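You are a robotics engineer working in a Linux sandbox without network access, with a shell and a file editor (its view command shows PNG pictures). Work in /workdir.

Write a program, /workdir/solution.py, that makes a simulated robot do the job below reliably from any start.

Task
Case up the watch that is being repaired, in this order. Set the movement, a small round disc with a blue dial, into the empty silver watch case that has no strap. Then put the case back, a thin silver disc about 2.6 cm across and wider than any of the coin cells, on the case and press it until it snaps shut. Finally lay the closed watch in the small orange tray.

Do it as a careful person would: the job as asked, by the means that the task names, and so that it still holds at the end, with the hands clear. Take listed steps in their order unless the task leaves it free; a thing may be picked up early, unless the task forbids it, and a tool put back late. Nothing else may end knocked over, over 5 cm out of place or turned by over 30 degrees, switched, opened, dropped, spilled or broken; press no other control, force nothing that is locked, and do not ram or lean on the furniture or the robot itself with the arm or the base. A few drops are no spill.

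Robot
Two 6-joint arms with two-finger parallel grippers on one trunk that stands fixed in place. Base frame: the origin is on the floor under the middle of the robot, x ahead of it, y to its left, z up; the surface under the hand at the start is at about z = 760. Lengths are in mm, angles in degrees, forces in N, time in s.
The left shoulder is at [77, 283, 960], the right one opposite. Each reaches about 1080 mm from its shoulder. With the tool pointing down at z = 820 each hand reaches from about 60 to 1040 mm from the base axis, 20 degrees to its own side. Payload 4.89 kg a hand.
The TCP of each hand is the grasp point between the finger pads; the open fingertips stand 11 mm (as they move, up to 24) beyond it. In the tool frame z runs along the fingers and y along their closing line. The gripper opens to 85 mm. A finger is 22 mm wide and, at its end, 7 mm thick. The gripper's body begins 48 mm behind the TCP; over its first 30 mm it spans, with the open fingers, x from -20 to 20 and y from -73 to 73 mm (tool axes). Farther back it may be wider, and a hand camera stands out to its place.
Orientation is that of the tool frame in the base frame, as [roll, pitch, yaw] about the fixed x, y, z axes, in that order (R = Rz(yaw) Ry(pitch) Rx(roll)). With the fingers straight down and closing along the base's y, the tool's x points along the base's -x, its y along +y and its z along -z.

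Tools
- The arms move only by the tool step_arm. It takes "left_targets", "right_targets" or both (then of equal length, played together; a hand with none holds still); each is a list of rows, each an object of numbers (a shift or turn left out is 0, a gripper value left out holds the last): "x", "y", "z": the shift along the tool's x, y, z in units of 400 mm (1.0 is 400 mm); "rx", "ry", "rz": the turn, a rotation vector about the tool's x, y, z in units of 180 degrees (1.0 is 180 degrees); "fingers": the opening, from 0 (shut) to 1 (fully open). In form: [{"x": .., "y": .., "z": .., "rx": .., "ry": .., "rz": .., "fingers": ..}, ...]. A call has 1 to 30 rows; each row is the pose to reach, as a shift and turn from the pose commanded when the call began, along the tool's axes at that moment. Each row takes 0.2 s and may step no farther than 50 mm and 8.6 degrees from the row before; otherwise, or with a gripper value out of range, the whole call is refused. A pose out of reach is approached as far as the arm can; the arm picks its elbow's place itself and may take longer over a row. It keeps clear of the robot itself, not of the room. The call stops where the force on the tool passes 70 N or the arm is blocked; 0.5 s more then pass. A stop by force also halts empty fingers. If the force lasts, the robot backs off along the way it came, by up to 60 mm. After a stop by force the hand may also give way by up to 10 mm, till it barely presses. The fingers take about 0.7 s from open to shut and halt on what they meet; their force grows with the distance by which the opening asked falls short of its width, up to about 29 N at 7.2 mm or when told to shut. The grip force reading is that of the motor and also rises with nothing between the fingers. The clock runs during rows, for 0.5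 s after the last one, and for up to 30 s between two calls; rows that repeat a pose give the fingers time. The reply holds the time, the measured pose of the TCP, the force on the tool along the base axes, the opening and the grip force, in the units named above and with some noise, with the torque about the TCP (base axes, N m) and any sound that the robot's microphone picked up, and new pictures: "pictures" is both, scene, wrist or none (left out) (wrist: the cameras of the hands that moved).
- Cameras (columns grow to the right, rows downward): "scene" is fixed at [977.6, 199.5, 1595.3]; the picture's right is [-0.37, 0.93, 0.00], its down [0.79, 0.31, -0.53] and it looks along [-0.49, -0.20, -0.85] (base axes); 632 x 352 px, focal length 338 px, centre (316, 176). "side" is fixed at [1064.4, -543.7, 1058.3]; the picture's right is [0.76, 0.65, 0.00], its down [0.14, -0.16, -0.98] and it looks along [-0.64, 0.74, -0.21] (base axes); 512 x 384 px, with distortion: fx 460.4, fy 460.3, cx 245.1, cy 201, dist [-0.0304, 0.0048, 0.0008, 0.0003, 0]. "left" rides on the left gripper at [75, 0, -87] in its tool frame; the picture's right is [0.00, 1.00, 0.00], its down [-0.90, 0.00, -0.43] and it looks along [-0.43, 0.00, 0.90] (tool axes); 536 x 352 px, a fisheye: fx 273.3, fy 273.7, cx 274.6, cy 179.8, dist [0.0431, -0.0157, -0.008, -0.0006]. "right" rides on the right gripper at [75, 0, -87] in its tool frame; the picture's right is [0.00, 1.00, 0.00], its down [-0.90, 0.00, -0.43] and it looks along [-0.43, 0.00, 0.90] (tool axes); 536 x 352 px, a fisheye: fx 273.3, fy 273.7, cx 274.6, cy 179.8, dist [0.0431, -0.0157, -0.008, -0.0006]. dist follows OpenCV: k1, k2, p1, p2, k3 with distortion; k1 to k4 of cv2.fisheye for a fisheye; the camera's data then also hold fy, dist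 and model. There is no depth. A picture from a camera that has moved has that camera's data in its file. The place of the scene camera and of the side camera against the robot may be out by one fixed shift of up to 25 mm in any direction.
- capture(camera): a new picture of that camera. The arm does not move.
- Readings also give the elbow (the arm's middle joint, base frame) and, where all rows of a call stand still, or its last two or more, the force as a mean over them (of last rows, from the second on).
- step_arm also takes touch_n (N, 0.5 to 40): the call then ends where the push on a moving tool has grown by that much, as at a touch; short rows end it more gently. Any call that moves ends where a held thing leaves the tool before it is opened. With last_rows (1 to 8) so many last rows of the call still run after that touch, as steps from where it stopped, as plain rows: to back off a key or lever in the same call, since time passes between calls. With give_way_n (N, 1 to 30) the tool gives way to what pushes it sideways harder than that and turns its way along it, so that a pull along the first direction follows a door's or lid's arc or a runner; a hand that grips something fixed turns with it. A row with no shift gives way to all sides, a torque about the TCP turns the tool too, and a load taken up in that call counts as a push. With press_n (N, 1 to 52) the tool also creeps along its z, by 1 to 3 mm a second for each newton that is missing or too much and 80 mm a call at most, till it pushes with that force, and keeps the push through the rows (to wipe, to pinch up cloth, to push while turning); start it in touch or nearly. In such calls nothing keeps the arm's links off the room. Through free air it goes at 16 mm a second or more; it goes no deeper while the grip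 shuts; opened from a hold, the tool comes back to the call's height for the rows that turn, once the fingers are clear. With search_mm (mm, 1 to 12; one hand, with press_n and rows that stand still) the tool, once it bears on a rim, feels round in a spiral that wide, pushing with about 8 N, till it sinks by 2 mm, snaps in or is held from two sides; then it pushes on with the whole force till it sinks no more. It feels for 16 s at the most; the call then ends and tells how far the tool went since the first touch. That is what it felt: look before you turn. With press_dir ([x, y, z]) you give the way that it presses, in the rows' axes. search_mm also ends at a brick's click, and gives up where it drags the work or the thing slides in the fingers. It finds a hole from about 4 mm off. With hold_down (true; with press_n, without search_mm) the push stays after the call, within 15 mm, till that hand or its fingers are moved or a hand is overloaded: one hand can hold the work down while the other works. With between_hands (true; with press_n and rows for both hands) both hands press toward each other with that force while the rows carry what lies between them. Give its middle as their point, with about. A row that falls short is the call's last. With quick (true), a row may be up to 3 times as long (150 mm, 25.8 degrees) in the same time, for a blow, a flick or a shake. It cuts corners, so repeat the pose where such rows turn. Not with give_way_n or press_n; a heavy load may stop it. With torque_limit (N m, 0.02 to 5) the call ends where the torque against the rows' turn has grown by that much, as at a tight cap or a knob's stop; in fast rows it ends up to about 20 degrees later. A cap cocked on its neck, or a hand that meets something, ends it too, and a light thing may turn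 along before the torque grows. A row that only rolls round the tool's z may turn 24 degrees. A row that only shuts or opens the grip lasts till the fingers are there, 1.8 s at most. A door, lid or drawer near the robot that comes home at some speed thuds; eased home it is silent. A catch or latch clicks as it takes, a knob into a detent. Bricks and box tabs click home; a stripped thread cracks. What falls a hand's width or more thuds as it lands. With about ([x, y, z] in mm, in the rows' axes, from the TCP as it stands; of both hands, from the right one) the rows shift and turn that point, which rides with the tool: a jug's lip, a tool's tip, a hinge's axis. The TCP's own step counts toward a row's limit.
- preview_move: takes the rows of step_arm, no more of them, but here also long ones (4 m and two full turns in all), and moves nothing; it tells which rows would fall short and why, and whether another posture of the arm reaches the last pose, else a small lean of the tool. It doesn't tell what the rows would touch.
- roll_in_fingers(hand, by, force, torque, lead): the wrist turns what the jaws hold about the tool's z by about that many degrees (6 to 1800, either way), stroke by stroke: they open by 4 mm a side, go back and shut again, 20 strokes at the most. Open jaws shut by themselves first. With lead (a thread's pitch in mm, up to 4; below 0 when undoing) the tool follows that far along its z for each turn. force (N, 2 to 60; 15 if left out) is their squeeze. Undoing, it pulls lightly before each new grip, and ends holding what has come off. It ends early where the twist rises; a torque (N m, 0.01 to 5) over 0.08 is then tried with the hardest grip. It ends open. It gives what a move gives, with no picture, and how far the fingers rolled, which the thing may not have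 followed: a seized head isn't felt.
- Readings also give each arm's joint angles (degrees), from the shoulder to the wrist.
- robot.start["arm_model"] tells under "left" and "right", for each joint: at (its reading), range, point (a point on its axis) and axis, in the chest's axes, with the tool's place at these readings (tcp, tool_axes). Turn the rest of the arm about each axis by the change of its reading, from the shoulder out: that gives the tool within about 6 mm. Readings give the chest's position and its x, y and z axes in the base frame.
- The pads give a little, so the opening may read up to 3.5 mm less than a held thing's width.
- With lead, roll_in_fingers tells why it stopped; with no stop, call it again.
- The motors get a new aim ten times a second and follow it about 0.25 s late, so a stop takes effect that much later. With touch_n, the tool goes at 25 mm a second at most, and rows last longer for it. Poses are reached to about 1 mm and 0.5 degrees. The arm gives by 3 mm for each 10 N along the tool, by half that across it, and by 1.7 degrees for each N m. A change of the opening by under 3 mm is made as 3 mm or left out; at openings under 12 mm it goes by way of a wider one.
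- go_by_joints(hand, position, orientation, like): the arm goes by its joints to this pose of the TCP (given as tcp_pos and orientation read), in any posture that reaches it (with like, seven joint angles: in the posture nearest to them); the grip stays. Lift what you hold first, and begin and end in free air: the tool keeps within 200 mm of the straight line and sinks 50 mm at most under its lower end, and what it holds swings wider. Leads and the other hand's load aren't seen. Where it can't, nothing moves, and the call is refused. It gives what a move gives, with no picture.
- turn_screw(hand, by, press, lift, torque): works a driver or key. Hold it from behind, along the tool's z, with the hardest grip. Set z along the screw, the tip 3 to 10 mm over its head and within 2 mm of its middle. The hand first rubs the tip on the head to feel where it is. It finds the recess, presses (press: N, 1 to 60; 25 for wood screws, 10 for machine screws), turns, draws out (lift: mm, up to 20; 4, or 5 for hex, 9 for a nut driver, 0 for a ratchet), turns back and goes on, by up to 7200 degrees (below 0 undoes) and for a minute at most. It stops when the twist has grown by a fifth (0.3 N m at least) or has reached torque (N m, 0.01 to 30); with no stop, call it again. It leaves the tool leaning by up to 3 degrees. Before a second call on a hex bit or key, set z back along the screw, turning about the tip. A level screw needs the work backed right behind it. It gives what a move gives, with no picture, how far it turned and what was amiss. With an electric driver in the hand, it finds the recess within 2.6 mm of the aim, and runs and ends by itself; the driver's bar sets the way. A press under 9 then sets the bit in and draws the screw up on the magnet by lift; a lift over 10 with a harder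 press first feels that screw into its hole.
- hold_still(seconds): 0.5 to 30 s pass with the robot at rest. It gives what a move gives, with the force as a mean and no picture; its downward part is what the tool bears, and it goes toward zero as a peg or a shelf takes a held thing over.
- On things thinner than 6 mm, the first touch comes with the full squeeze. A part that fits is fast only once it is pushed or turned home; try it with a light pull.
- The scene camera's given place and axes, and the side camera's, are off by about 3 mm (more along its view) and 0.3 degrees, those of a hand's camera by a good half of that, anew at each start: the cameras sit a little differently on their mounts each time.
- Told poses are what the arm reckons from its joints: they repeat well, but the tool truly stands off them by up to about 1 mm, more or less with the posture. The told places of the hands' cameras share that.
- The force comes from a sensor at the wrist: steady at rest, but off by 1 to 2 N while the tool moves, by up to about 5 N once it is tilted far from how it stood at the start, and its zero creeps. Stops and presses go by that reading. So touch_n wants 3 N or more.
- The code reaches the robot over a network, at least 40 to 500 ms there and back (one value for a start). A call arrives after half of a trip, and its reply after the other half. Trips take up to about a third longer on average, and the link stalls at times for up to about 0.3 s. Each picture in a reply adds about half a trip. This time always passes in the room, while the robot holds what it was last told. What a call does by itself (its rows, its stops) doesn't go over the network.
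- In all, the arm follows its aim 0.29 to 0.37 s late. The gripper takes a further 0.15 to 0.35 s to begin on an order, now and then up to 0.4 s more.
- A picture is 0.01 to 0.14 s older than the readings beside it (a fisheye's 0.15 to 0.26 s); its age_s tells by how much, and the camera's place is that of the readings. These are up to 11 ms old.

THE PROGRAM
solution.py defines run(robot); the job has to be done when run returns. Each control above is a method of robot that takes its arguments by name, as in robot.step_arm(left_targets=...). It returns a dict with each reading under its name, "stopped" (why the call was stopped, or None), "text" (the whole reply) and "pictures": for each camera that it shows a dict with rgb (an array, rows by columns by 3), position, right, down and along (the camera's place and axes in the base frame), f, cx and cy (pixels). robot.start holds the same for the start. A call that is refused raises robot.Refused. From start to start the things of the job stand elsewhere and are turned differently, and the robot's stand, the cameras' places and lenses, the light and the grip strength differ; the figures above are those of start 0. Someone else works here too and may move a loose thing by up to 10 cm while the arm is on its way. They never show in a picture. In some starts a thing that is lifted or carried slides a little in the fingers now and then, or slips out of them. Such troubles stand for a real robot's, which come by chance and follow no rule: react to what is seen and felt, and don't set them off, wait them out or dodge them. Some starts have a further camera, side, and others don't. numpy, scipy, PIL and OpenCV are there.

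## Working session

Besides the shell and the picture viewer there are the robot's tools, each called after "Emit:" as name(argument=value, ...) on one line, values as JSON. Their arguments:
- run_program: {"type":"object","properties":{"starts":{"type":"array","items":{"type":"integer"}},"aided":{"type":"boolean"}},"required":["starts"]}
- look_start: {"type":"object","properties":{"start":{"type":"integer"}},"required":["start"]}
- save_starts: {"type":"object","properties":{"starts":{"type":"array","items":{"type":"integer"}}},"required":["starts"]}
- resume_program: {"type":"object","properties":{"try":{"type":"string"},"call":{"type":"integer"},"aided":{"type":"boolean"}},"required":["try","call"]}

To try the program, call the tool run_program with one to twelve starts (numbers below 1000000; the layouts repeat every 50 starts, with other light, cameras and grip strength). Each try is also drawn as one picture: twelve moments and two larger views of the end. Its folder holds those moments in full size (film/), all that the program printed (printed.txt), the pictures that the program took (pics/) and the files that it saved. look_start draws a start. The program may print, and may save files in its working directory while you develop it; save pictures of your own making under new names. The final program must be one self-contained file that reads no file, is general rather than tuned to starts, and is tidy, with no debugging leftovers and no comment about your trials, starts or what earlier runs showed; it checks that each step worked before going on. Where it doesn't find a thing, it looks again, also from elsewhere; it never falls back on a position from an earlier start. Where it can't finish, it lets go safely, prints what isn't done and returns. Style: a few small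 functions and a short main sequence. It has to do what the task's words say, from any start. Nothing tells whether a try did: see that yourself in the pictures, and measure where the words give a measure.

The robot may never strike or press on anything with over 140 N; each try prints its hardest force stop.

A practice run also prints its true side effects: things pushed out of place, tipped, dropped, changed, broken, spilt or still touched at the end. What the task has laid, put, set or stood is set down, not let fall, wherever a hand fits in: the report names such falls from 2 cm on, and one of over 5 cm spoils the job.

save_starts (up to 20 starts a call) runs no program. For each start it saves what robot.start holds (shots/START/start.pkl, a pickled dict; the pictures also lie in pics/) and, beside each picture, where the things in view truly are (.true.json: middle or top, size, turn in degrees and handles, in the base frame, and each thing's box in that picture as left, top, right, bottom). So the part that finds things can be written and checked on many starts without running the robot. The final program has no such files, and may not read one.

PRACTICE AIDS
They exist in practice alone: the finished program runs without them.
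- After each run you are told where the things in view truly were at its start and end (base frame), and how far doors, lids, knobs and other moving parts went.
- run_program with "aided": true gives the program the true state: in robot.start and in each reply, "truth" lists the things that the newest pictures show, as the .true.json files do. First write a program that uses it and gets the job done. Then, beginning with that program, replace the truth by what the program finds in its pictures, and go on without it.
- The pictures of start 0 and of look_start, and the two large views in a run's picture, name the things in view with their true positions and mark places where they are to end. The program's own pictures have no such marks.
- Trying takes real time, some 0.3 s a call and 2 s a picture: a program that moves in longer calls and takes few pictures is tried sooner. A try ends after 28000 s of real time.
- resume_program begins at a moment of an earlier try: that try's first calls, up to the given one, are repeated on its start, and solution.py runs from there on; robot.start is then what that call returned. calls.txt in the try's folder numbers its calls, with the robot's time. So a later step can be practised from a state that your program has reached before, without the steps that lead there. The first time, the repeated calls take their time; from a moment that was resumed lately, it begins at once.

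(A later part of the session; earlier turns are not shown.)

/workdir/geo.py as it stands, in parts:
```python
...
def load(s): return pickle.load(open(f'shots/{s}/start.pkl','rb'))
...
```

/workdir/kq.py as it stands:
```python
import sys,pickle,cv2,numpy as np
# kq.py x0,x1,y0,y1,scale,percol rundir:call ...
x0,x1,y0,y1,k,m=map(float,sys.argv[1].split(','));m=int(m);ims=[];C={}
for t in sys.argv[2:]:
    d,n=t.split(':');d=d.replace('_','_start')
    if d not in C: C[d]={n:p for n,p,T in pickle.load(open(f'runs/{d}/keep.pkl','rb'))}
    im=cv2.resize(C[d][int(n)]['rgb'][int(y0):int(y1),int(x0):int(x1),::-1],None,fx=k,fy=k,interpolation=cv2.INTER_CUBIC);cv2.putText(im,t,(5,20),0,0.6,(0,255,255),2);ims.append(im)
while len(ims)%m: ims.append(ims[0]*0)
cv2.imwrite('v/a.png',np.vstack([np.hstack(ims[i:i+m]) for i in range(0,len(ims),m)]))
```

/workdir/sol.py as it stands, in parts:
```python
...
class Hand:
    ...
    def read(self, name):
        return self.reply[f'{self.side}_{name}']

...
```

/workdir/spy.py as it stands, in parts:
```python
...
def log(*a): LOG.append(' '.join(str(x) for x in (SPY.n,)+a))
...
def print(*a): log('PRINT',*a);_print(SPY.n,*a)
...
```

Emit:
run_program(starts=[10,17,20,54,11,32,37,4], aided=true)

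```text
start 10: the program ran to its end; ended at 1108 s after 857 calls; force stops 0; side effects: case back is still touched; picture: runs/039_start10/film.png
truly, at the start (base frame, mm): watch movement middle [817.0, 159.0, 762.0], turned 90.0 degrees; watch case well top [316.0, 132.0, 763.0], turned 139.0 degrees; watch case middle [316.0, 132.0, 763.0], turned -143.0 degrees; orange parts tray top [423.0, -282.0, 763.0], turned -22.0 degrees; lid middle [817.0, -234.0, 860.0], turned 170.0 degrees; lid middle [515.0, -325.0, 970.0], turned 90.0 degrees; scent bottle middle [740.0, -234.0, 809.0], turned 85.0 degrees; oil bottle middle [817.0, -234.0, 811.0], turned 170.0 degrees; press lever middle [739.0, 316.0, 850.0], turned to 0.0 degrees (shut -59.0, open 7.0); display stand middle [697.0, -75.0, 794.0], turned 52.0 degrees; frosted cap middle [794.0, -204.0, 772.0], turned 90.0 degrees; water bottle middle [515.0, -325.0, 866.0], turned 90.0 degrees; cell box lid middle [656.0, 266.0, 781.0], turned to -0.0 degrees (shut 0.0, open 150.0); press ram middle [705.0, 274.0, 801.0], slid to 0.0 (shut -14.0, open 2.0); heart mirror middle [646.0, 201.0, 773.0], turned 90.0 degrees; eyeglass loupe middle [550.0, -150.0, 776.0], turned 90.0 degrees
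truly, at the end (base frame, mm): watch movement middle [315.0, 133.0, 765.0], turned -176.0 degrees; watch case well top [316.0, 132.0, 763.0], turned 139.0 degrees; watch case middle [316.0, 132.0, 763.0], turned -143.0 degrees; orange parts tray top [423.0, -282.0, 763.0], turned -22.0 degrees; case back middle [730.0, 429.0, 1078.0], turned 44.0 degrees; lid middle [816.0, 489.0, 968.0], turned 70.0 degrees; drink bottle middle [816.0, 489.0, 866.0], turned 70.0 degrees; press lever middle [739.0, 316.0, 850.0], turned to 0.0 degrees (shut -59.0, open 7.0); resin watch short strap middle [818.0, 438.0, 796.0], turned to 0.0 degrees (shut -10.0, open 80.0); mobile phone middle [761.0, 278.0, 826.0], turned 51.0 degrees; black cap middle [365.0, 270.0, 765.0], turned 90.0 degrees; lid middle [622.0, 538.0, 801.0], turned 76.0 degrees; resin watch long strap middle [860.0, 436.0, 797.0], turned to -0.0 degrees (shut -10.0, open 80.0); clear bag middle [741.0, 465.0, 767.0], its own corners [[771.0, 400.0, 763.0], [813.0, 457.0, 765.0], [712.0, 529.0, 767.0], [671.0, 470.0, 768.0]], 100% lying open; bar box lid middle [529.0, 100.0, 777.0], turned to -0.0 degrees (shut 0.0, open 170.0); steel watch head middle [760.0, 448.0, 764.0], turned 54.0 degrees
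truly, parts that move: press lever turns from -59 (shut) to 7 (open) degrees: 0 at the start, 0 to 0 on the way, 0 at the end; cell box lid turns from 0 (shut) to 150 (open) degrees: -0 at the start, -0 to -0 on the way, -0 at the end; press ram slides from -14 (shut) to 2 (open) mm: 0 at the start, 0 to 0 on the way, 0 at the end; blue watch short strap turns from -100 (shut) to 35 (open) degrees: -0 at the start, -0 to -0 on the way, -0 at the end; brown watch short strap turns from -100 (shut) to 35 (open) degrees: -0 at the start, -0 to -0 on the way, -0 at the end; resin watch short strap turns from -10 (shut) to 80 (open) degrees: 0 at the start, 0 to 0 on the way, 0 at the end; mint pack lid turns from 0 (shut) to 130 (open) degrees: -0 at the start, -0 to -0 on the way, -0 at the end; clove pack lid turns from 0 (shut) to 130 (open) degrees: 0 at the start, 0 to 0 on the way, 0 at the end
179 Trouble: the case back slipped out of the fingers.
335 Trouble: the case back was not found.
452 Trouble: the case back was not found.
581 Trouble: the case back was not found.
710 Trouble: the case back was not found.
827 Trouble: the case back was not found.
856 Trouble: the case back was not found.
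857 Not done: putting the back on, pressing it shut, laying the watch in the tray.

start 17: the program ran to its end; ended at 553 s after 323 calls; force stops 0; side effects: none; picture: runs/039_start17/film.png
truly, at the start (base frame, mm): watch movement middle [867.0, 28.0, 762.0], turned 24.0 degrees; watch case well top [418.0, -108.0, 763.0], turned 26.0 degrees; watch case middle [418.0, -108.0, 763.0], turned 104.0 degrees; orange parts tray top [445.0, -390.0, 763.0], turned 90.0 degrees; lid middle [565.0, -425.0, 970.0], turned 90.0 degrees; water bottle middle [565.0, -425.0, 866.0], turned 90.0 degrees; blue watch short strap middle [568.0, 227.0, 762.0], turned to -0.0 degrees (shut -100.0, open 35.0); cell box lid middle [706.0, 166.0, 781.0], turned to -0.0 degrees (shut 0.0, open 150.0); heart mirror middle [696.0, 101.0, 773.0], turned 90.0 degrees; stopped watch middle [570.0, 280.0, 765.0], turned 176.0 degrees; press lever middle [789.0, 216.0, 850.0], turned to 0.0 degrees (shut -59.0, open 7.0); cell box middle [706.0, 166.0, 770.0], turned 82.0 degrees; press ram middle [755.0, 174.0, 801.0], slid to 0.0 (shut -14.0, open 2.0); plastic beaker middle [565.0, -510.0, 815.0], turned 90.0 degrees; case press middle [769.0, 191.0, 808.0], turned 52.0 degrees; button cell middle [637.0, -469.0, 767.0], turned 130.0 degrees
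truly, at the end (base frame, mm): watch movement middle [444.0, -390.0, 769.0], turned -20.0 degrees; watch case well top [444.0, -391.0, 767.0], turned 100.0 degrees; watch case middle [444.0, -391.0, 767.0], turned 178.0 degrees; orange parts tray top [445.0, -390.0, 763.0], turned 90.0 degrees; lid middle [565.0, -425.0, 970.0], turned 90.0 degrees; lid middle [866.0, 389.0, 968.0], turned 70.0 degrees; water bottle middle [565.0, -425.0, 866.0], turned 90.0 degrees; drink bottle middle [866.0, 389.0, 866.0], turned 70.0 degrees; case back middle [444.0, -391.0, 772.0], turned 158.0 degrees; parts tray middle [445.0, -390.0, 769.0], turned 86.0 degrees; plastic beaker middle [565.0, -510.0, 815.0], turned 90.0 degrees; lid middle [672.0, 438.0, 801.0], turned 76.0 degrees; clear tub middle [672.0, 438.0, 781.0], turned 76.0 degrees; eyeglass loupe middle [600.0, -250.0, 776.0], turned 90.0 degrees; tester arm middle [597.0, -585.0, 819.0], turned to -0.0 degrees (shut 0.0, open 36.0); worn strap middle [742.0, 434.0, 761.0], turned 76.0 degrees
truly, parts that move: blue watch short strap turns from -100 (shut) to 35 (open) degrees: -0 at the start, -0 to -0 on the way, -0 at the end; cell box lid turns from 0 (shut) to 150 (open) degrees: -0 at the start, -0 to -0 on the way, -0 at the end; press lever turns from -59 (shut) to 7 (open) degrees: 0 at the start, 0 to 0 on the way, 0 at the end; press ram slides from -14 (shut) to 2 (open) mm: 0 at the start, 0 to 0 on the way, 0 at the end; tester arm turns from 0 (shut) to 36 (open) degrees: -0 at the start, -0 to -0 on the way, -0 at the end; mint pack lid turns from 0 (shut) to 130 (open) degrees: -0 at the start, -0 to -0 on the way, -0 at the end; clove pack lid turns from 0 (shut) to 130 (open) degrees: 0 at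 the start, 0 to 0 on the way, 0 at the end; black watch long strap turns from -100 (shut) to 35 (open) degrees: -0.3 at the start, -0.3 to -0.3 on the way, -0.3 at the end
323 The closed watch lies in the tray.

start 20: the program ran to its end; ended at 395 s after 284 calls; force stops 0; side effects: none; picture: runs/039_start20/film.png
truly, at the start (base frame, mm): watch movement middle [645.0, 268.0, 762.0], turned 24.0 degrees; watch case well top [279.0, 62.0, 763.0], turned 73.0 degrees; watch case middle [279.0, 62.0, 763.0], turned 151.0 degrees; orange parts tray top [389.0, -378.0, 763.0], turned 113.0 degrees; blue watch short strap middle [518.0, 277.0, 762.0], turned to -0.0 degrees (shut -100.0, open 35.0); stopped watch middle [520.0, 330.0, 765.0], turned 176.0 degrees; cell box lid middle [656.0, 216.0, 781.0], turned to -0.0 degrees (shut 0.0, open 150.0); lid middle [515.0, -375.0, 970.0], turned 90.0 degrees; press lever middle [739.0, 266.0, 850.0], turned to 0.0 degrees (shut -59.0, open 7.0); heart mirror middle [646.0, 151.0, 773.0], turned 90.0 degrees; cell box middle [656.0, 216.0, 770.0], turned 82.0 degrees; press ram middle [705.0, 224.0, 801.0], slid to 0.0 (shut -14.0, open 2.0); blue watch long strap middle [526.0, 394.0, 762.0], turned to -0.1 degrees (shut -100.0, open 35.0); case press middle [719.0, 241.0, 808.0], turned 52.0 degrees; mobile phone middle [761.0, 228.0, 826.0], turned 51.0 degrees; case back middle [365.0, 220.0, 771.0], turned 90.0 degrees
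truly, at the end (base frame, mm): watch movement middle [389.0, -377.0, 769.0], turned 119.0 degrees; watch case well top [389.0, -377.0, 767.0], turned 131.0 degrees; watch case middle [389.0, -377.0, 767.0], turned -151.0 degrees; orange parts tray top [389.0, -378.0, 763.0], turned 113.0 degrees; lid middle [515.0, -375.0, 970.0], turned 90.0 degrees; water bottle middle [515.0, -375.0, 866.0], turned 90.0 degrees; small spray bottle trigger middle [773.0, -648.0, 940.0], turned to -0.0 degrees (shut 0.0, open 20.0); case back middle [389.0, -377.0, 772.0], turned -165.0 degrees; plastic beaker middle [515.0, -460.0, 815.0], turned 90.0 degrees; parts tray middle [389.0, -378.0, 769.0], turned 109.0 degrees; lid middle [817.0, -284.0, 860.0], turned 170.0 degrees; tester arm middle [547.0, -535.0, 819.0], turned to -0.0 degrees (shut 0.0, open 36.0); button cell middle [587.0, -419.0, 767.0], turned 130.0 degrees; eyeglass loupe middle [550.0, -200.0, 776.0], turned 90.0 degrees; button cell middle [587.0, -450.0, 767.0], turned 90.0 degrees; small spray bottle middle [742.0, -648.0, 872.0], turned -180.0 degrees
truly, parts that move: blue watch short strap turns from -100 (shut) to 35 (open) degrees: -0 at the start, -0 to -0 on the way, -0 at the end; cell box lid turns from 0 (shut) to 150 (open) degrees: -0 at the start, -0 to -0 on the way, -0 at the end; press lever turns from -59 (shut) to 7 (open) degrees: 0 at the start, 0 to 0 on the way, 0 at the end; press ram slides from -14 (shut) to 2 (open) mm: 0 at the start, 0 to 0 on the way, 0 at the end; blue watch long strap turns from -100 (shut) to 35 (open) degrees: -0.1 at the start, -0.1 to -0.1 on the way, -0.1 at the end; black watch short strap turns from -100 (shut) to 35 (open) degrees: 0.6 at the start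, 0.6 to 0.6 on the way, 0.6 at the end; resin watch short strap turns from -10 (shut) to 80 (open) degrees: 0 at the start, 0 to 0 on the way, 0 at the end; mint pack lid turns from 0 (shut) to 130 (open) degrees: -0 at the start, -0 to -0 on the way, -0 at the end
284 The closed watch lies in the tray.

start 54: the program ran to its end; ended at 430 s after 257 calls; force stops 0; side effects: none; picture: runs/039_start54/film.png
truly, at the start (base frame, mm): watch movement middle [817.0, 159.0, 762.0], turned 90.0 degrees; watch case well top [455.0, 264.0, 763.0], turned 62.0 degrees; watch case middle [455.0, 264.0, 763.0], turned 140.0 degrees; orange parts tray top [320.0, -75.0, 763.0], turned -63.0 degrees; movement holder middle [525.0, -85.0, 765.0], turned 90.0 degrees; black watch short strap middle [567.0, 8.0, 762.0], turned to 0.6 degrees (shut -100.0, open 35.0); black chronograph middle [624.0, 19.0, 766.0], turned 99.0 degrees; tape roll middle [683.0, -48.0, 784.0], turned 90.0 degrees; eyeglass loupe middle [550.0, -150.0, 776.0], turned 90.0 degrees; display stand middle [697.0, -75.0, 794.0], turned 52.0 degrees; bar box lid middle [529.0, 100.0, 777.0], turned to -0.0 degrees (shut 0.0, open 170.0); stopped watch middle [520.0, 380.0, 765.0], turned 176.0 degrees; blue watch long strap middle [526.0, 444.0, 762.0], turned to -0.1 degrees (shut -100.0, open 35.0); spring bar box middle [528.0, 100.0, 768.0], turned 90.0 degrees; mesh strap middle [692.0, 21.0, 764.0], turned 70.0 degrees; lid middle [622.0, 538.0, 801.0], turned 76.0 degrees
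truly, at the end (base frame, mm): watch movement middle [321.0, -73.0, 769.0], turned 162.0 degrees; watch case well top [321.0, -73.0, 767.0], turned 128.0 degrees; watch case middle [321.0, -73.0, 767.0], turned -154.0 degrees; orange parts tray top [320.0, -75.0, 763.0], turned -63.0 degrees; small spray bottle trigger middle [773.0, -598.0, 940.0], turned to -0.0 degrees (shut 0.0, open 20.0); lid middle [515.0, -325.0, 970.0], turned 90.0 degrees; case back middle [321.0, -73.0, 772.0], turned 164.0 degrees; parts tray middle [320.0, -75.0, 769.0], turned -67.0 degrees; small spray bottle middle [742.0, -598.0, 872.0], turned -180.0 degrees; lid middle [817.0, -234.0, 860.0], turned 170.0 degrees; movement holder middle [525.0, -85.0, 765.0], turned 90.0 degrees; tester arm middle [547.0, -485.0, 819.0], turned to -0.0 degrees (shut 0.0, open 36.0); button cell middle [674.0, -400.0, 765.0], turned -30.0 degrees; polishing cloth middle [691.0, -497.0, 763.0], its own corners [[750.0, -553.0, 763.0], [743.0, -444.0, 765.0], [635.0, -443.0, 764.0], [641.0, -552.0, 764.0]], 100% lying open; button cell middle [674.0, -369.0, 765.0], turned 10.0 degrees; coin cell middle [645.0, -400.0, 765.0], turned -110.0 degrees
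truly, parts that move: black watch short strap turns from -100 (shut) to 35 (open) degrees: 0.6 at the start, 0.6 to 0.6 on the way, 0.6 at the end; bar box lid turns from 0 (shut) to 170 (open) degrees: -0 at the start, -0 to -0 on the way, -0 at the end; blue watch long strap turns from -100 (shut) to 35 (open) degrees: -0.1 at the start, -0.1 to -0.1 on the way, -0.1 at the end; blue watch short strap turns from -100 (shut) to 35 (open) degrees: -0 at the start, -0 to -0 on the way, -0 at the end; press lever turns from -59 (shut) to 7 (open) degrees: 0 at the start, 0 to 0 on the way, 0 at the end; leather strap middle turns from -70 (shut) to 70 (open) degrees: 0 at the start, 0 to 0 on the way, 0 at the end; resin watch short strap turns from -10 (shut) to 80 (open) degrees: 0 at the start, 0 to 0 on the way, 0 at the end; mint pack lid turns from 0 (shut) to 130 (open) degrees: -0 at the start, -0 to -0 on the way, -0 at the end
257 The closed watch lies in the tray.

start 11: the program ran to its end; ended at 410 s after 265 calls; force stops 0; side effects: none; picture: runs/039_start11/film.png
truly, at the start (base frame, mm): watch movement middle [867.0, 109.0, 762.0], turned 90.0 degrees; watch case well top [325.0, 81.0, 763.0], turned 65.0 degrees; watch case middle [325.0, 81.0, 763.0], turned 143.0 degrees; orange parts tray top [412.0, -345.0, 763.0], turned -19.0 degrees; lid middle [565.0, -375.0, 970.0], turned 90.0 degrees; eyeglass loupe middle [600.0, -200.0, 776.0], turned 90.0 degrees; water bottle middle [565.0, -375.0, 866.0], turned 90.0 degrees; heart mirror middle [696.0, 151.0, 773.0], turned 90.0 degrees; cell box lid middle [706.0, 216.0, 781.0], turned to -0.0 degrees (shut 0.0, open 150.0); blue watch short strap middle [568.0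, 277.0, 762.0], turned to -0.0 degrees (shut -100.0, open 35.0); scent bottle middle [790.0, -284.0, 809.0], turned 85.0 degrees; display stand middle [747.0, -125.0, 794.0], turned 52.0 degrees; cell box middle [706.0, 216.0, 770.0], turned 82.0 degrees; press ram middle [755.0, 224.0, 801.0], slid to 0.0 (shut -14.0, open 2.0); long spring bar middle [583.0, 85.0, 765.0], turned 130.0 degrees; press lever middle [789.0, 266.0, 850.0], turned to 0.0 degrees (shut -59.0, open 7.0)
truly, at the end (base frame, mm): watch movement middle [411.0, -347.0, 769.0], turned -158.0 degrees; watch case well top [411.0, -347.0, 767.0], turned 169.0 degrees; watch case middle [411.0, -347.0, 767.0], turned -113.0 degrees; orange parts tray top [412.0, -345.0, 763.0], turned -19.0 degrees; lid middle [565.0, -375.0, 970.0], turned 90.0 degrees; water bottle middle [565.0, -375.0, 866.0], turned 90.0 degrees; small spray bottle trigger middle [823.0, -648.0, 940.0], turned to -0.0 degrees (shut 0.0, open 20.0); case back middle [411.0, -347.0, 773.0], turned -165.0 degrees; parts tray middle [412.0, -345.0, 769.0], turned -23.0 degrees; lid middle [867.0, -284.0, 860.0], turned 170.0 degrees; tester arm middle [597.0, -535.0, 819.0], turned to -0.0 degrees (shut 0.0, open 36.0); plastic beaker middle [565.0, -460.0, 815.0], turned 90.0 degrees; small spray bottle middle [792.0, -648.0, 872.0], turned -180.0 degrees; button cell middle [724.0, -450.0, 765.0], turned -30.0 degrees; coin cell middle [695.0, -450.0, 765.0], turned -110.0 degrees; coin cell middle [666.0, -450.0, 766.0], turned 170.0 degrees
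truly, parts that move: cell box lid turns from 0 (shut) to 150 (open) degrees: -0 at the start, -0 to -0 on the way, -0 at the end; blue watch short strap turns from -100 (shut) to 35 (open) degrees: -0 at the start, -0 to -0 on the way, -0 at the end; press ram slides from -14 (shut) to 2 (open) mm: 0 at the start, 0 to 0 on the way, 0 at the end; press lever turns from -59 (shut) to 7 (open) degrees: 0 at the start, 0 to 0 on the way, 0 at the end; bar box lid turns from 0 (shut) to 170 (open) degrees: -0 at the start, -0 to -0 on the way, -0 at the end; mint pack lid turns from 0 (shut) to 130 (open) degrees: -0 at the start, -0 to -0 on the way, -0 at the end; clove pack lid turns from 0 (shut) to 130 (open) degrees: 0 at the start, 0 to 0 on the way, 0 at the end; black watch short strap turns from -100 (shut) to 35 (open) degrees: 0.6 at the start, 0.6 to 0.6 on the way, 0.6 at the end
265 The closed watch lies in the tray.

start 32: the program ran to its end; ended at 457 s after 265 calls; force stops 0; side effects: none; picture: runs/039_start32/film.png
truly, at the start (base frame, mm): watch movement middle [801.0, 127.0, 762.0], turned 8.0 degrees; watch case well top [289.0, 251.0, 763.0], turned -121.0 degrees; watch case middle [289.0, 251.0, 763.0], turned -43.0 degrees; orange parts tray top [310.0, -296.0, 763.0], turned 23.0 degrees; lid middle [515.0, -325.0, 970.0], turned 90.0 degrees; eyeglass loupe middle [550.0, -150.0, 776.0], turned 90.0 degrees; movement holder middle [525.0, -85.0, 765.0], turned 90.0 degrees; blue watch short strap middle [518.0, 327.0, 762.0], turned to -0.0 degrees (shut -100.0, open 35.0); cell box lid middle [656.0, 266.0, 781.0], turned to -0.0 degrees (shut 0.0, open 150.0); water bottle middle [515.0, -325.0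, 866.0], turned 90.0 degrees; press lever middle [739.0, 316.0, 850.0], turned to 0.0 degrees (shut -59.0, open 7.0); stopped watch middle [520.0, 380.0, 765.0], turned 176.0 degrees; heart mirror middle [646.0, 201.0, 773.0], turned 90.0 degrees; press ram middle [705.0, 274.0, 801.0], slid to 0.0 (shut -14.0, open 2.0); cell box middle [656.0, 266.0, 770.0], turned 82.0 degrees; case press middle [719.0, 291.0, 808.0], turned 52.0 degrees
truly, at the end (base frame, mm): watch movement middle [309.0, -298.0, 769.0], turned -52.0 degrees; watch case well top [309.0, -298.0, 767.0], turned -148.0 degrees; watch case middle [309.0, -298.0, 767.0], turned -70.0 degrees; orange parts tray top [310.0, -296.0, 763.0], turned 23.0 degrees; case back middle [309.0, -298.0, 772.0], turned 106.0 degrees; lid middle [515.0, -325.0, 970.0], turned 90.0 degrees; parts tray middle [310.0, -296.0, 769.0], turned 19.0 degrees; water bottle middle [515.0, -325.0, 866.0], turned 90.0 degrees; small spray bottle trigger middle [773.0, -598.0, 940.0], turned to -0.0 degrees (shut 0.0, open 20.0); plastic beaker middle [515.0, -410.0, 815.0], turned 90.0 degrees; small spray bottle middle [742.0, -598.0, 872.0], turned -180.0 degrees; tester arm middle [547.0, -485.0, 819.0], turned to -0.0 degrees (shut 0.0, open 36.0); button cell middle [587.0, -369.0, 767.0], turned 130.0 degrees; lid middle [817.0, -234.0, 860.0], turned 170.0 degrees; button cell middle [587.0, -400.0, 767.0], turned 90.0 degrees; polishing cloth middle [691.0, -497.0, 763.0], its own corners [[750.0, -553.0, 763.0], [743.0, -444.0, 765.0], [635.0, -443.0, 764.0], [641.0, -552.0, 764.0]], 100% lying open
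truly, parts that move: blue watch short strap turns from -100 (shut) to 35 (open) degrees: -0 at the start, -0 to -0 on the way, -0 at the end; cell box lid turns from 0 (shut) to 150 (open) degrees: -0 at the start, -0 to -0 on the way, -0 at the end; press lever turns from -59 (shut) to 7 (open) degrees: 0 at the start, 0 to 0 on the way, 0 at the end; press ram slides from -14 (shut) to 2 (open) mm: 0 at the start, 0 to 0 on the way, 0 at the end; blue watch long strap turns from -100 (shut) to 35 (open) degrees: -0.1 at the start, -0.1 to -0.1 on the way, -0.1 at the end; black watch short strap turns from -100 (shut) to 35 (open) degrees: 0.6 at the start, 0.6 to 0.6 on the way, 0.6 at the end; resin watch short strap turns from -10 (shut) to 80 (open) degrees: 0 at the start, 0 to 0 on the way, 0 at the end; resin watch long strap turns from -10 (shut) to 80 (open) degrees: -0 at the start, -0 to -0 on the way, -0 at the end
265 The closed watch lies in the tray.

start 37: the program ran to its end; ended at 426 s after 281 calls; force stops 0; side effects: none; picture: runs/039_start37/film.png
truly, at the start (base frame, mm): watch movement middle [817.0, 109.0, 762.0], turned 90.0 degrees; watch case well top [270.0, 98.0, 763.0], turned -31.0 degrees; watch case middle [270.0, 98.0, 763.0], turned 47.0 degrees; orange parts tray top [249.0, -200.0, 763.0], turned -74.0 degrees; lid middle [515.0, -375.0, 970.0], turned 90.0 degrees; press lever middle [739.0, 266.0, 850.0], turned to 0.0 degrees (shut -59.0, open 7.0); cell box lid middle [656.0, 216.0, 781.0], turned to -0.0 degrees (shut 0.0, open 150.0); press ram middle [705.0, 224.0, 801.0], slid to 0.0 (shut -14.0, open 2.0); stopped watch middle [520.0, 330.0, 765.0], turned 176.0 degrees; blue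 watch short strap middle [518.0, 277.0, 762.0], turned to -0.0 degrees (shut -100.0, open 35.0); case press middle [719.0, 241.0, 808.0], turned 52.0 degrees; cell box middle [656.0, 216.0, 770.0], turned 82.0 degrees; mobile phone middle [761.0, 228.0, 826.0], turned 51.0 degrees; eyeglass loupe middle [550.0, -200.0, 776.0], turned 90.0 degrees; water bottle middle [515.0, -375.0, 866.0], turned 90.0 degrees; blue watch long strap middle [526.0, 394.0, 762.0], turned to -0.1 degrees (shut -100.0, open 35.0)
truly, at the end (base frame, mm): watch movement middle [250.0, -200.0, 769.0], turned 133.0 degrees; watch case well top [250.0, -200.0, 767.0], turned -80.0 degrees; watch case middle [250.0, -200.0, 767.0], turned -2.0 degrees; orange parts tray top [249.0, -200.0, 763.0], turned -74.0 degrees; case back middle [250.0, -200.0, 772.0], turned 30.0 degrees; parts tray middle [249.0, -200.0, 769.0], turned -78.0 degrees; lid middle [515.0, -375.0, 970.0], turned 90.0 degrees; small spray bottle trigger middle [773.0, -648.0, 940.0], turned to -0.0 degrees (shut 0.0, open 20.0); lid middle [817.0, -284.0, 860.0], turned 170.0 degrees; water bottle middle [515.0, -375.0, 866.0], turned 90.0 degrees; small spray bottle middle [742.0, -648.0, 872.0], turned -180.0 degrees; movement holder middle [525.0, -135.0, 765.0], turned 90.0 degrees; eyeglass loupe middle [550.0, -200.0, 776.0], turned 90.0 degrees; scent bottle middle [740.0, -284.0, 809.0], turned 85.0 degrees; red watch short strap middle [774.0, -413.0, 762.0], turned to -0.0 degrees (shut -100.0, open 35.0); oil bottle middle [817.0, -284.0, 811.0], turned 170.0 degrees
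truly, parts that move: press lever turns from -59 (shut) to 7 (open) degrees: 0 at the start, 0 to 0 on the way, 0 at the end; cell box lid turns from 0 (shut) to 150 (open) degrees: -0 at the start, -0 to -0 on the way, -0 at the end; press ram slides from -14 (shut) to 2 (open) mm: 0 at the start, 0 to 0 on the way, 0 at the end; blue watch short strap turns from -100 (shut) to 35 (open) degrees: -0 at the start, -0 to -0 on the way, -0 at the end; blue watch long strap turns from -100 (shut) to 35 (open) degrees: -0.1 at the start, -0.1 to -0.1 on the way, -0.1 at the end; mint pack lid turns from 0 (shut) to 130 (open) degrees: -0 at the start, -0 to -0 on the way, -0 at the end; clove pack lid turns from 0 (shut) to 130 (open) degrees: 0 at the start, 0 to 0 on the way, 0 at the end; resin watch short strap turns from -10 (shut) to 80 (open) degrees: 0 at the start, 0 to 0 on the way, 0 at the end
281 The closed watch lies in the tray.

start 4: the program ran to its end; ended at 457 s after 286 calls; force stops 0; side effects: none; picture: runs/039_start4/film.png
truly, at the start (base frame, mm): watch movement middle [817.0, 159.0, 762.0], turned 90.0 degrees; watch case well top [455.0, 264.0, 763.0], turned 62.0 degrees; watch case middle [455.0, 264.0, 763.0], turned 140.0 degrees; orange parts tray top [320.0, -75.0, 763.0], turned -63.0 degrees; tape roll middle [683.0, -48.0, 784.0], turned 90.0 degrees; display stand middle [697.0, -75.0, 794.0], turned 52.0 degrees; black chronograph middle [624.0, 19.0, 766.0], turned 99.0 degrees; mesh strap middle [692.0, 21.0, 764.0], turned 70.0 degrees; black watch long strap middle [697.0, 29.0, 762.0], turned to -0.3 degrees (shut -100.0, open 35.0); black watch short strap middle [567.0, 8.0, 762.0],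 turned to 0.6 degrees (shut -100.0, open 35.0); red nozzle middle [745.0, -19.0, 764.0], turned 155.0 degrees; fitness band middle [753.0, 30.0, 769.0], turned 82.0 degrees; eyeglass loupe middle [550.0, -150.0, 776.0], turned 90.0 degrees; movement holder middle [525.0, -85.0, 765.0], turned 90.0 degrees; mesh strap middle middle [704.0, 54.0, 763.0], turned to 0.0 degrees (shut -90.0, open 90.0); strap buckle middle [666.0, 80.0, 764.0], turned 100.0 degrees
truly, at the end (base frame, mm): watch movement middle [320.0, -75.0, 769.0], turned 141.0 degrees; watch case well top [320.0, -75.0, 767.0], turned 130.0 degrees; watch case middle [320.0, -75.0, 767.0], turned -152.0 degrees; orange parts tray top [320.0, -75.0, 763.0], turned -63.0 degrees; small spray bottle trigger middle [773.0, -598.0, 940.0], turned to -0.0 degrees (shut 0.0, open 20.0); lid middle [515.0, -325.0, 970.0], turned 90.0 degrees; case back middle [320.0, -75.0, 772.0], turned 165.0 degrees; parts tray middle [320.0, -75.0, 769.0], turned -67.0 degrees; small spray bottle middle [742.0, -598.0, 872.0], turned -180.0 degrees; lid middle [817.0, -234.0, 860.0], turned 170.0 degrees; movement holder middle [525.0, -85.0, 765.0], turned 90.0 degrees; tester arm middle [547.0, -485.0, 819.0], turned to -0.0 degrees (shut 0.0, open 36.0); button cell middle [674.0, -400.0, 765.0], turned -30.0 degrees; polishing cloth middle [691.0, -497.0, 763.0], its own corners [[750.0, -553.0, 763.0], [743.0, -444.0, 765.0], [635.0, -443.0, 764.0], [641.0, -552.0, 764.0]], 100% lying open; button cell middle [674.0, -369.0, 765.0], turned 10.0 degrees; coin cell middle [645.0, -400.0, 765.0], turned -110.0 degrees
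truly, parts that move: black watch long strap turns from -100 (shut) to 35 (open) degrees: -0.3 at the start, -0.3 to -0.3 on the way, -0.3 at the end; black watch short strap turns from -100 (shut) to 35 (open) degrees: 0.6 at the start, 0.6 to 0.6 on the way, 0.6 at the end; mesh strap middle turns from -90 (shut) to 90 (open) degrees: 0 at the start, 0 to 0 on the way, 0 at the end; blue watch long strap turns from -100 (shut) to 35 (open) degrees: -0.1 at the start, -0.1 to -0.1 on the way, -0.1 at the end; worn strap end turns from -70 (shut) to 70 (open) degrees: -0.1 at the start, -0.1 to -0.1 on the way, -0.1 at the end; blue watch short strap turns from -100 (shut) to 35 (open) degrees: -0 at the start, -0 to -0 on the way, -0 at the end; press lever turns from -59 (shut) to 7 (open) degrees: 0 at the start, 0 to 0 on the way, 0 at the end; mint pack lid turns from 0 (shut) to 130 (open) degrees: -0 at the start, -0 to -0 on the way, -0 at the end
286 The closed watch lies in the tray.
```

```bash
cd /workdir && grep -v fit_circle runs/039_start10/log.txt | sed -n 1,40p | cut -c1-230; sed -n 170,182p runs/039_start10/calls.txt | cut -c1-300; for s in 17 20 54 11 32 37 4; do echo == $s; grep -E '!!|PRINT|gather|draw_near|cpu' runs/039_start$s/log.txt | cut -c1-170; done
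```

```text
87 candidates movement 26 [[816.0, 155.0]]
87 candidates watch case 26 [[315.0, 129.0], [827.0, -316.0], [823.0, -233.0]]
111 fit_camera [-0.3   0.01 -0.04  2.02  0.02 -0.32]
115 recognise watch case [316.31 130.83 765.5 ] [h case [316.0, 132.0, 763.0] y-143.0 t0]
119 recognise watch case [316.05 130.71 765.5 ] [h case [316.0, 132.0, 763.0] y-143.0 t0]
119 inspect_disc left watch case guess [315. 129.] axis,yaw (38, np.int64(40)) hand [346.6 156.6 809.2] [-179.8, 0.1, -140.2]
124 recognise movement [817.59 157.   763.  ] [vement [817.0, 159.0, 762.0] y90.0 t0]
128 recognise movement [817.47 157.46 763.  ] [vement [817.0, 159.0, 762.0] y90.0 t0]
128 inspect_disc left movement guess [816. 155.] axis,yaw (88, np.int64(-35)) hand [850.  133.7 806.7] [-179.9, 0.1, 144.9]
133 touch 760.19 at [817.4 157.9 784.4] off [-0.07  0.44]
135 pick movement w21.1 hang 21.5
138 follow 33 poses from [817. 158. 809. -35.] to [339. 150. 802.  40.] top 43
140 recognise watch case [316.49 130.83 765.5 ] [h case [316.0, 132.0, 763.0] y-143.0 t0]
144 recognise watch case [316.27 130.81 765.5 ] [h case [316.0, 132.0, 763.0] y-143.0 t0]
144 inspect_disc left watch case guess [316.05 130.72] axis,yaw (38, np.int64(40)) hand [347.6 156.1 795.7] [179.9, 0.0, -140.3]
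149 touch 766.90 at [316.4 132.2 791.2] off [0.21 0.19]
155 settle [-0.29 -0.11  0.1 ]
157 put_on_case [179.9, 0.1, -139.8]
161 recognise watch case [316.17 130.93 765.5 ] [h case [316.0, 132.0, 763.0] y-143.0 t0]
161 recognise watch case [315.22 131.1  766.  ] [h case [316.0, 132.0, 763.0] y-143.0 t0]
161 lies_right True [h case [316.0, 132.0, 763.0] y-143.0 t0] [vement [315.0, 133.0, 765.0] y-176.0 t9] [e back [365.0, 270.0, 771.0] y90.0 t0]
161 candidates case back 26 [[364.0, 266.0], [552.0, -153.0], [796.0, -204.0]]
165 recognise case back [365.13 267.2  770.5 ] [e back [365.0, 270.0, 771.0] y90.0 t0]
169 recognise case back [365.96 271.01 761.  ] [e back [365.0, 270.0, 771.0] y90.0 t0]
169 inspect_disc left case back guess [364. 266.] axis,yaw (-76, np.int64(60)) hand [385.6 302.  814.7] [179.9, 0.0, -120.1]
174 touch 759.26 at [366.1 270.4 783.5] off [ 0.14 -0.61]
177 pick case back w25.4 hang 21.9
179 !! stopped in row 8 (left hand): the held thing left the tool; the commanded pose is now the  [] [339.9, 150.1, 802.2] [729.9, -440.1, 1100.4]
179 PRINT Trouble: the case back slipped out of the fingers.
185 recognise case back None [e back [368.0, 159.0, 809.0] y66.0 t4]
185 inspect_disc left case back guess [339.9 150.1] axis,yaw None hand [362.6 169.3 829.5] [-179.9, 0.1, -139.8]
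201 candidates case back 5 [[366.0, 270.0], [560.0, -185.0], [322.0, 132.0]]
206 recognise case back None [e back [393.0, 258.0, 809.0] y26.0 t4]
206 inspect_disc left case back guess [366. 270.] axis,yaw None hand [395.6 270.3 830.1] [179.9, 0.2, -180.0]
209 recognise case back None [e back [349.0, 120.0, 809.0] y26.0 t4]
209 inspect_disc left case back guess [322. 132.] axis,yaw None hand [352.  131.8 830. ] [-180.0, 0.2, -180.0]
295 candidates case back 26 [[796.0, -205.0], [552.0, -149.0]]
321 fit_camera [ 0.14 -0.02 -0.11  1.16 -0.36 -1.78]
326 recognise case back [ 792.9  -200.78  770.5 ] [e back [727.0, 419.0, 1078.0] y26.0 t4]
330 recognise case back None [e back [727.0, 419.0, 1078.0] y26.0 t4]
170 223.2 s step_arm
171 224.2 s step_arm
172 226.2 s step_arm
173 227.4 s step_arm
174 230.4 s step_arm
175 231.8 s step_arm
176 233.6 s step_arm
177 235.2 s step_arm
178 236.6 s step_arm
179 239.2 s step_arm
180 240.4 s step_arm
181 242.1 s step_arm
182 243.2 s step_arm
== 17
158 draw_near [918.  49.] -> [886.08  62.8 ] left [886.5  62.3 825.2] [180.0, 0.2, 156.8]
256 !! None ['heard: snap'] [419.5, -111.9, 791.6] [729.3, -440.1, 1100.0]
323 PRINT The closed watch lies in the tray.
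323 cpu 18 [s tray [445.0, -390.0, 763.0] y90.0 tNone] [h case [444.0, -391.0, 767.0] y178.0 t0] [e back [444.0, -391.0, 772.0] y158.0 t0] [vement [444.0, -390.0, 769.0] 
== 20
243 !! None ['heard: snap'] [352.5, -4.2, 791.6] [729.4, -439.5, 1099.5]
284 PRINT The closed watch lies in the tray.
284 cpu 17 [h case [389.0, -377.0, 767.0] y-151.0 t0] [e back [389.0, -377.0, 772.0] y-165.0 t0] [vement [389.0, -377.0, 769.0] y119.0 t6] [s tray [389.0, -378.0, 763.0] 
== 54
216 !! None ['heard: snap'] [456.3, 267.0, 792.0] [729.6, -439.1, 1100.4]
257 PRINT The closed watch lies in the tray.
257 cpu 15 [e back [321.0, -73.0, 772.0] y164.0 t0] [h case [321.0, -73.0, 767.0] y-154.0 t0] [s tray [320.0, -75.0, 763.0] y-63.0 tNone] [vement [321.0, -73.0, 769.0] y1
== 11
224 !! None ['heard: snap'] [328.6, 77.8, 791.8] [728.3, -442.5, 1101.2]
226 !! None ['heard: pop'] [326.6, 79.0, 808.3] [729.0, -442.4, 1100.5]
265 PRINT The closed watch lies in the tray.
265 cpu 16 [h case [411.0, -347.0, 767.0] y-113.0 t0] [vement [411.0, -347.0, 769.0] y-158.0 t8] [s tray [412.0, -345.0, 763.0] y-19.0 tNone] [e back [411.0, -347.0, 773.
== 32
222 !! None ['heard: snap'] [288.9, 251.5, 791.7] [730.1, -440.2, 1099.7]
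265 PRINT The closed watch lies in the tray.
265 cpu 16 [vement [309.0, -298.0, 769.0] y-52.0 t6] [h case [309.0, -298.0, 767.0] y-70.0 t0] [s tray [310.0, -296.0, 763.0] y23.0 tNone] [e back [309.0, -298.0, 772.0] 
== 37
237 !! None ['heard: snap'] [268.7, 27.1, 791.4] [728.9, -439.8, 1100.6]
281 PRINT The closed watch lies in the tray.
281 cpu 16 [e back [250.0, -200.0, 772.0] y30.0 t0] [vement [250.0, -200.0, 769.0] y133.0 t6] [s tray [249.0, -200.0, 763.0] y-74.0 tNone] [h case [250.0, -200.0, 767.0] 
== 4
245 !! None ['heard: snap'] [438.3, 211.1, 791.9] [729.3, -440.4, 1100.7]
286 PRINT The closed watch lies in the tray.
286 cpu 16 [h case [320.0, -75.0, 767.0] y-152.0 t0] [e back [320.0, -75.0, 772.0] y165.0 t0] [s tray [320.0, -75.0, 763.0] y-63.0 tNone] [vement [320.0, -75.0, 769.0] y1
```

```bash
cd /workdir && grep -E '^(16[5-9]|17[0-9]) ' runs/039_start10/log.txt | cut -c1-200; echo; awk '$1>=190 && $1<=245' runs/039_start11/log.txt | grep -v fit_circle | cut -c1-220; python kq.py 130,420,60,352,1.6,3 039_10:169 039_10:185 039_10:206 039_11:230 039_11:234 039_11:238 2>&1 | tail -1; python - <<'EOF'
import pickle
print([n for n,p,T in pickle.load(open('/workdir/runs/039_start11/keep.pkl','rb'))][-14:])
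EOF
```

```text
165 fit_circle   z770.5 R13.15 -> [365.13 267.2 ] r13.36 sh0.81
165 fit_circle   z761.0 R13.15 -> [367.76 269.75] r13.73 sh0.59
165 recognise case back [365.13 267.2  770.5 ] [e back [365.0, 270.0, 771.0] y90.0 t0]
169 fit_circle   z770.5 R13.15 -> [365.64 266.93] r13.36 sh0.80
169 fit_circle   z761.0 R13.15 -> [365.96 271.01] r13.16 sh0.46
169 recognise case back [365.96 271.01 761.  ] [e back [365.0, 270.0, 771.0] y90.0 t0]
169 inspect_disc left case back guess [364. 266.] axis,yaw (-76, np.int64(60)) hand [385.6 302.  814.7] [179.9, 0.0, -120.1]
174 touch 759.26 at [366.1 270.4 783.5] off [ 0.14 -0.61]
177 pick case back w25.4 hang 21.9
179 !! stopped in row 8 (left hand): the held thing left the tool; the commanded pose is now the  [] [339.9, 150.1, 802.2] [729.9, -440.1, 1100.4]
179 PRINT Trouble: the case back slipped out of the fingers.

190 recognise watch case [325.23  80.09 766.  ] [h case [325.0, 81.0, 763.0] y143.0 t0]
190 inspect_disc left watch case guess [325.82  80.07] axis,yaw (-38, np.int64(-40)) hand [356.1  54.6 796.9] [179.9, 0.0, 140.2]
195 touch 766.59 at [325.9  80.9 790.5] off [-0.17  0.13]
199 settle [ 0.03  0.13 -0.19]
201 put_on_case [179.9, 0.0, 139.7]
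205 recognise watch case [326.01  80.05 765.5 ] [h case [325.0, 81.0, 763.0] y143.0 t0]
205 lies_right True [h case [325.0, 81.0, 763.0] y143.0 t0] [vement [325.0, 81.0, 765.0] y98.0 t9] [e back [325.0, 81.0, 769.0] y91.0 t0]
209 recognise watch case [325.06  80.49 770.  ] [h case [325.0, 81.0, 763.0] y143.0 t0]
213 recognise watch case [326.42  79.6  765.5 ] [h case [325.0, 81.0, 763.0] y143.0 t0]
213 inspect_disc left watch case guess [326.15  79.95] axis,yaw (-36, np.int64(-40)) hand [355.4  55.1 814.5] [179.9, 0.0, 139.7]
219 touch 769.15 at [327.2  79.3 793.3] off [ 0.79 -0.36]
220 step press {'press_n': 20} [-1.7, 1.8, 19.2] [327.9  79.  792.7]
221 step press {'press_n': 30} [-2.4, 2.6, 29.8] [328.2  78.6 792.5]
222 step press {'press_n': 38} [-2.1, 2.1, 37.8] [328.   78.  792.5]
223 step press {'press_n': 45} [-4.7, 2.2, 47.8] [328.5  77.8 792.3]
224 !! None ['heard: snap'] [328.6, 77.8, 791.8] [728.3, -442.5, 1101.2]
224 step press {'press_n': 52} [-4.5, 5.6, 52.0] [328.6  77.8 791.8]
226 !! None ['heard: pop'] [326.6, 79.0, 808.3] [729.0, -442.4, 1100.5]
227 candidates orange tray 26 [[412.0, -343.0]]
232 inspect_tray (array([ 412.62, -346.15]), 66.03751373291016, np.int64(65)) [s tray [412.0, -345.0, 763.0] y-19.0 tNone]
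232 tray_holds_watch False
237 recognise watch case [325.64  79.66 770.  ] [h case [325.0, 80.0, 763.0] y143.0 t0]
241 recognise watch case [325.8   79.29 770.  ] [h case [325.0, 80.0, 763.0] y143.0 t0]
241 inspect_disc left watch case guess [326.41  79.66] axis,yaw (-38, np.int64(-40)) hand [356.2  54.5 814.5] [-179.8, 0.0, 139.8]
KeyError: 230
[145, 162, 167, 171, 185, 190, 205, 209, 213, 232, 237, 241, 253, 264]
```

```bash
cd /workdir && python - <<'EOF'
import pickle,glob,re
K=pickle.load(open('runs/039_start11/keep.pkl','rb'))
for n,p,T in K:
    if n in(145,171,209,237,264):
        for k in('watch movement','watch case','case back'): print(n,{a:b for a,b in T[k].items() if a!='box'})
for d in sorted(glob.glob('runs/0[23][349]_*')):
    try: L=open(d+'/log.txt').read().split('\n')
    except: continue
    t=[re.search(r'vement \[.*?\] y\S+ t(\d+)',l)[1] for l in L if ('lies_right' in l or ' cpu' in l) and 'vement' in l]
    pr=[l for l in L if 'step press' in l]
    print(d,t,[re.search(r'\[.*?\]',l)[0] for l in pr[-1:]],[l.split("['")[1][:12] for l in L if 'heard' in l])
EOF
python kq.py 190,360,40,210,3,3 039_11:171 039_11:190 039_11:205 039_11:213 039_11:241 039_11:264
```

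```text
145 {'name': 'watch movement', 'centre': [356.0, 56.0, 774.0], 'size': [21.0, 21.0, 5.0], 'yaw': 101.0, 'tilt': 0, 'foot_top_z': [772.0, 777.0]}
145 {'name': 'watch case', 'centre': [325.0, 81.0, 763.0], 'size': [37.0, 27.0, 7.0], 'yaw': 143.0, 'tilt': 0, 'foot_top_z': [760.0, 767.0]}
145 {'name': 'case back', 'centre': [415.0, 220.0, 771.0], 'size': [26.0, 26.0, 1.0], 'yaw': 90.0, 'tilt': 0, 'foot_top_z': [770.0, 771.0]}
171 {'name': 'watch movement', 'centre': [324.0, 81.0, 765.0], 'size': [21.0, 21.0, 5.0], 'yaw': 98.0, 'tilt': 8, 'foot_top_z': [761.0, 770.0]}
171 {'name': 'watch case', 'centre': [325.0, 81.0, 763.0], 'size': [37.0, 27.0, 7.0], 'yaw': 143.0, 'tilt': 0, 'foot_top_z': [760.0, 767.0]}
171 {'name': 'case back', 'centre': [415.0, 220.0, 771.0], 'size': [26.0, 26.0, 1.0], 'yaw': 90.0, 'tilt': 0, 'foot_top_z': [770.0, 771.0]}
209 {'name': 'watch movement', 'centre': [325.0, 81.0, 765.0], 'size': [21.0, 21.0, 5.0], 'yaw': 98.0, 'tilt': 9, 'foot_top_z': [761.0, 770.0]}
209 {'name': 'watch case', 'centre': [325.0, 81.0, 763.0], 'size': [37.0, 27.0, 7.0], 'yaw': 143.0, 'tilt': 0, 'foot_top_z': [760.0, 767.0]}
209 {'name': 'case back', 'centre': [325.0, 81.0, 769.0], 'size': [26.0, 26.0, 1.0], 'yaw': 91.0, 'tilt': 0, 'foot_top_z': [768.0, 769.0]}
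237 {'name': 'watch movement', 'centre': [325.0, 80.0, 765.0], 'size': [21.0, 21.0, 5.0], 'yaw': 97.0, 'tilt': 9, 'foot_top_z': [761.0, 770.0]}
237 {'name': 'watch case', 'centre': [325.0, 80.0, 763.0], 'size': [37.0, 27.0, 7.0], 'yaw': 143.0, 'tilt': 0, 'foot_top_z': [760.0, 767.0]}
237 {'name': 'case back', 'centre': [326.0, 80.0, 769.0], 'size': [26.0, 26.0, 1.0], 'yaw': 91.0, 'tilt': 0, 'foot_top_z': [768.0, 769.0]}
264 {'name': 'watch movement', 'centre': [411.0, -347.0, 769.0], 'size': [21.0, 21.0, 5.0], 'yaw': -158.0, 'tilt': 8, 'foot_top_z': [765.0, 774.0]}
264 {'name': 'watch case', 'centre': [411.0, -347.0, 767.0], 'size': [37.0, 27.0, 7.0], 'yaw': -113.0, 'tilt': 0, 'foot_top_z': [764.0, 771.0]}
264 {'name': 'case back', 'centre': [411.0, -347.0, 773.0], 'size': [26.0, 26.0, 1.0], 'yaw': -165.0, 'tilt': 0, 'foot_top_z': [772.0, 773.0]}
runs/023_start3 ['6'] [] ["heard: snap'"]
runs/024_start10 ['8'] [] ["heard: snap'", "heard: pop']"]
runs/024_start13 ['0'] [] []
runs/024_start17 ['0'] [] []
runs/024_start20 ['175'] [] ["heard: snap'", "heard: thud'"]
runs/024_start26 ['174'] [] ["heard: snap'"]
runs/024_start35 ['6'] [] []
runs/024_start4 ['6'] [] ["heard: snap'"]
runs/024_start54 ['175'] [] ["heard: snap'"]
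runs/033_start1 ['8', '6', '6'] ['[-4.2, 1.2, 50.9]'] ["heard: snap'"]
runs/033_start26 ['7', '7', '6'] ['[-2.1, -0.2, 27.8]'] ["heard: snap'"]
runs/034_start10 ['7', '0', '5'] ['[-6.1, 4.3, 45.3]'] ["heard: snap'"]
runs/034_start13 ['7', '0', '7'] ['[-3.3, -3.0, 52.6]'] ["heard: snap'", "heard: pop']"]
runs/034_start17 ['0'] [] []
runs/034_start20 ['8', '8'] [] ["heard: thud'"]
runs/034_start35 ['9', '9', '9', '9', '6'] ['[-3.0, 2.4, 43.9]'] ["heard: snap'"]
runs/034_start54 ['0'] [] []
runs/039_start10 ['9', '9'] [] []
runs/039_start11 ['8', '9', '8'] ['[-4.5, 5.6, 52.0]'] ["heard: snap'", "heard: pop']"]
runs/039_start17 ['7', '7', '6'] ['[-4.2, 2.2, 42.2]'] ["heard: snap'"]
runs/039_start20 ['8', '8', '6'] ['[-3.5, 3.8, 44.1]'] ["heard: snap'"]
runs/039_start32 ['8', '6', '6'] ['[-4.0, 1.8, 28.1]'] ["heard: snap'"]
runs/039_start37 ['8', '8', '6'] ['[-5.9, 3.2, 53.4]'] ["heard: snap'"]
runs/039_start4 ['7', '7', '6'] ['[-4.0, 0.7, 42.5]'] ["heard: snap'"]
runs/039_start54 ['9', '8', '6'] ['[-6.5, 0.4, 46.1]'] ["heard: snap'"]
```

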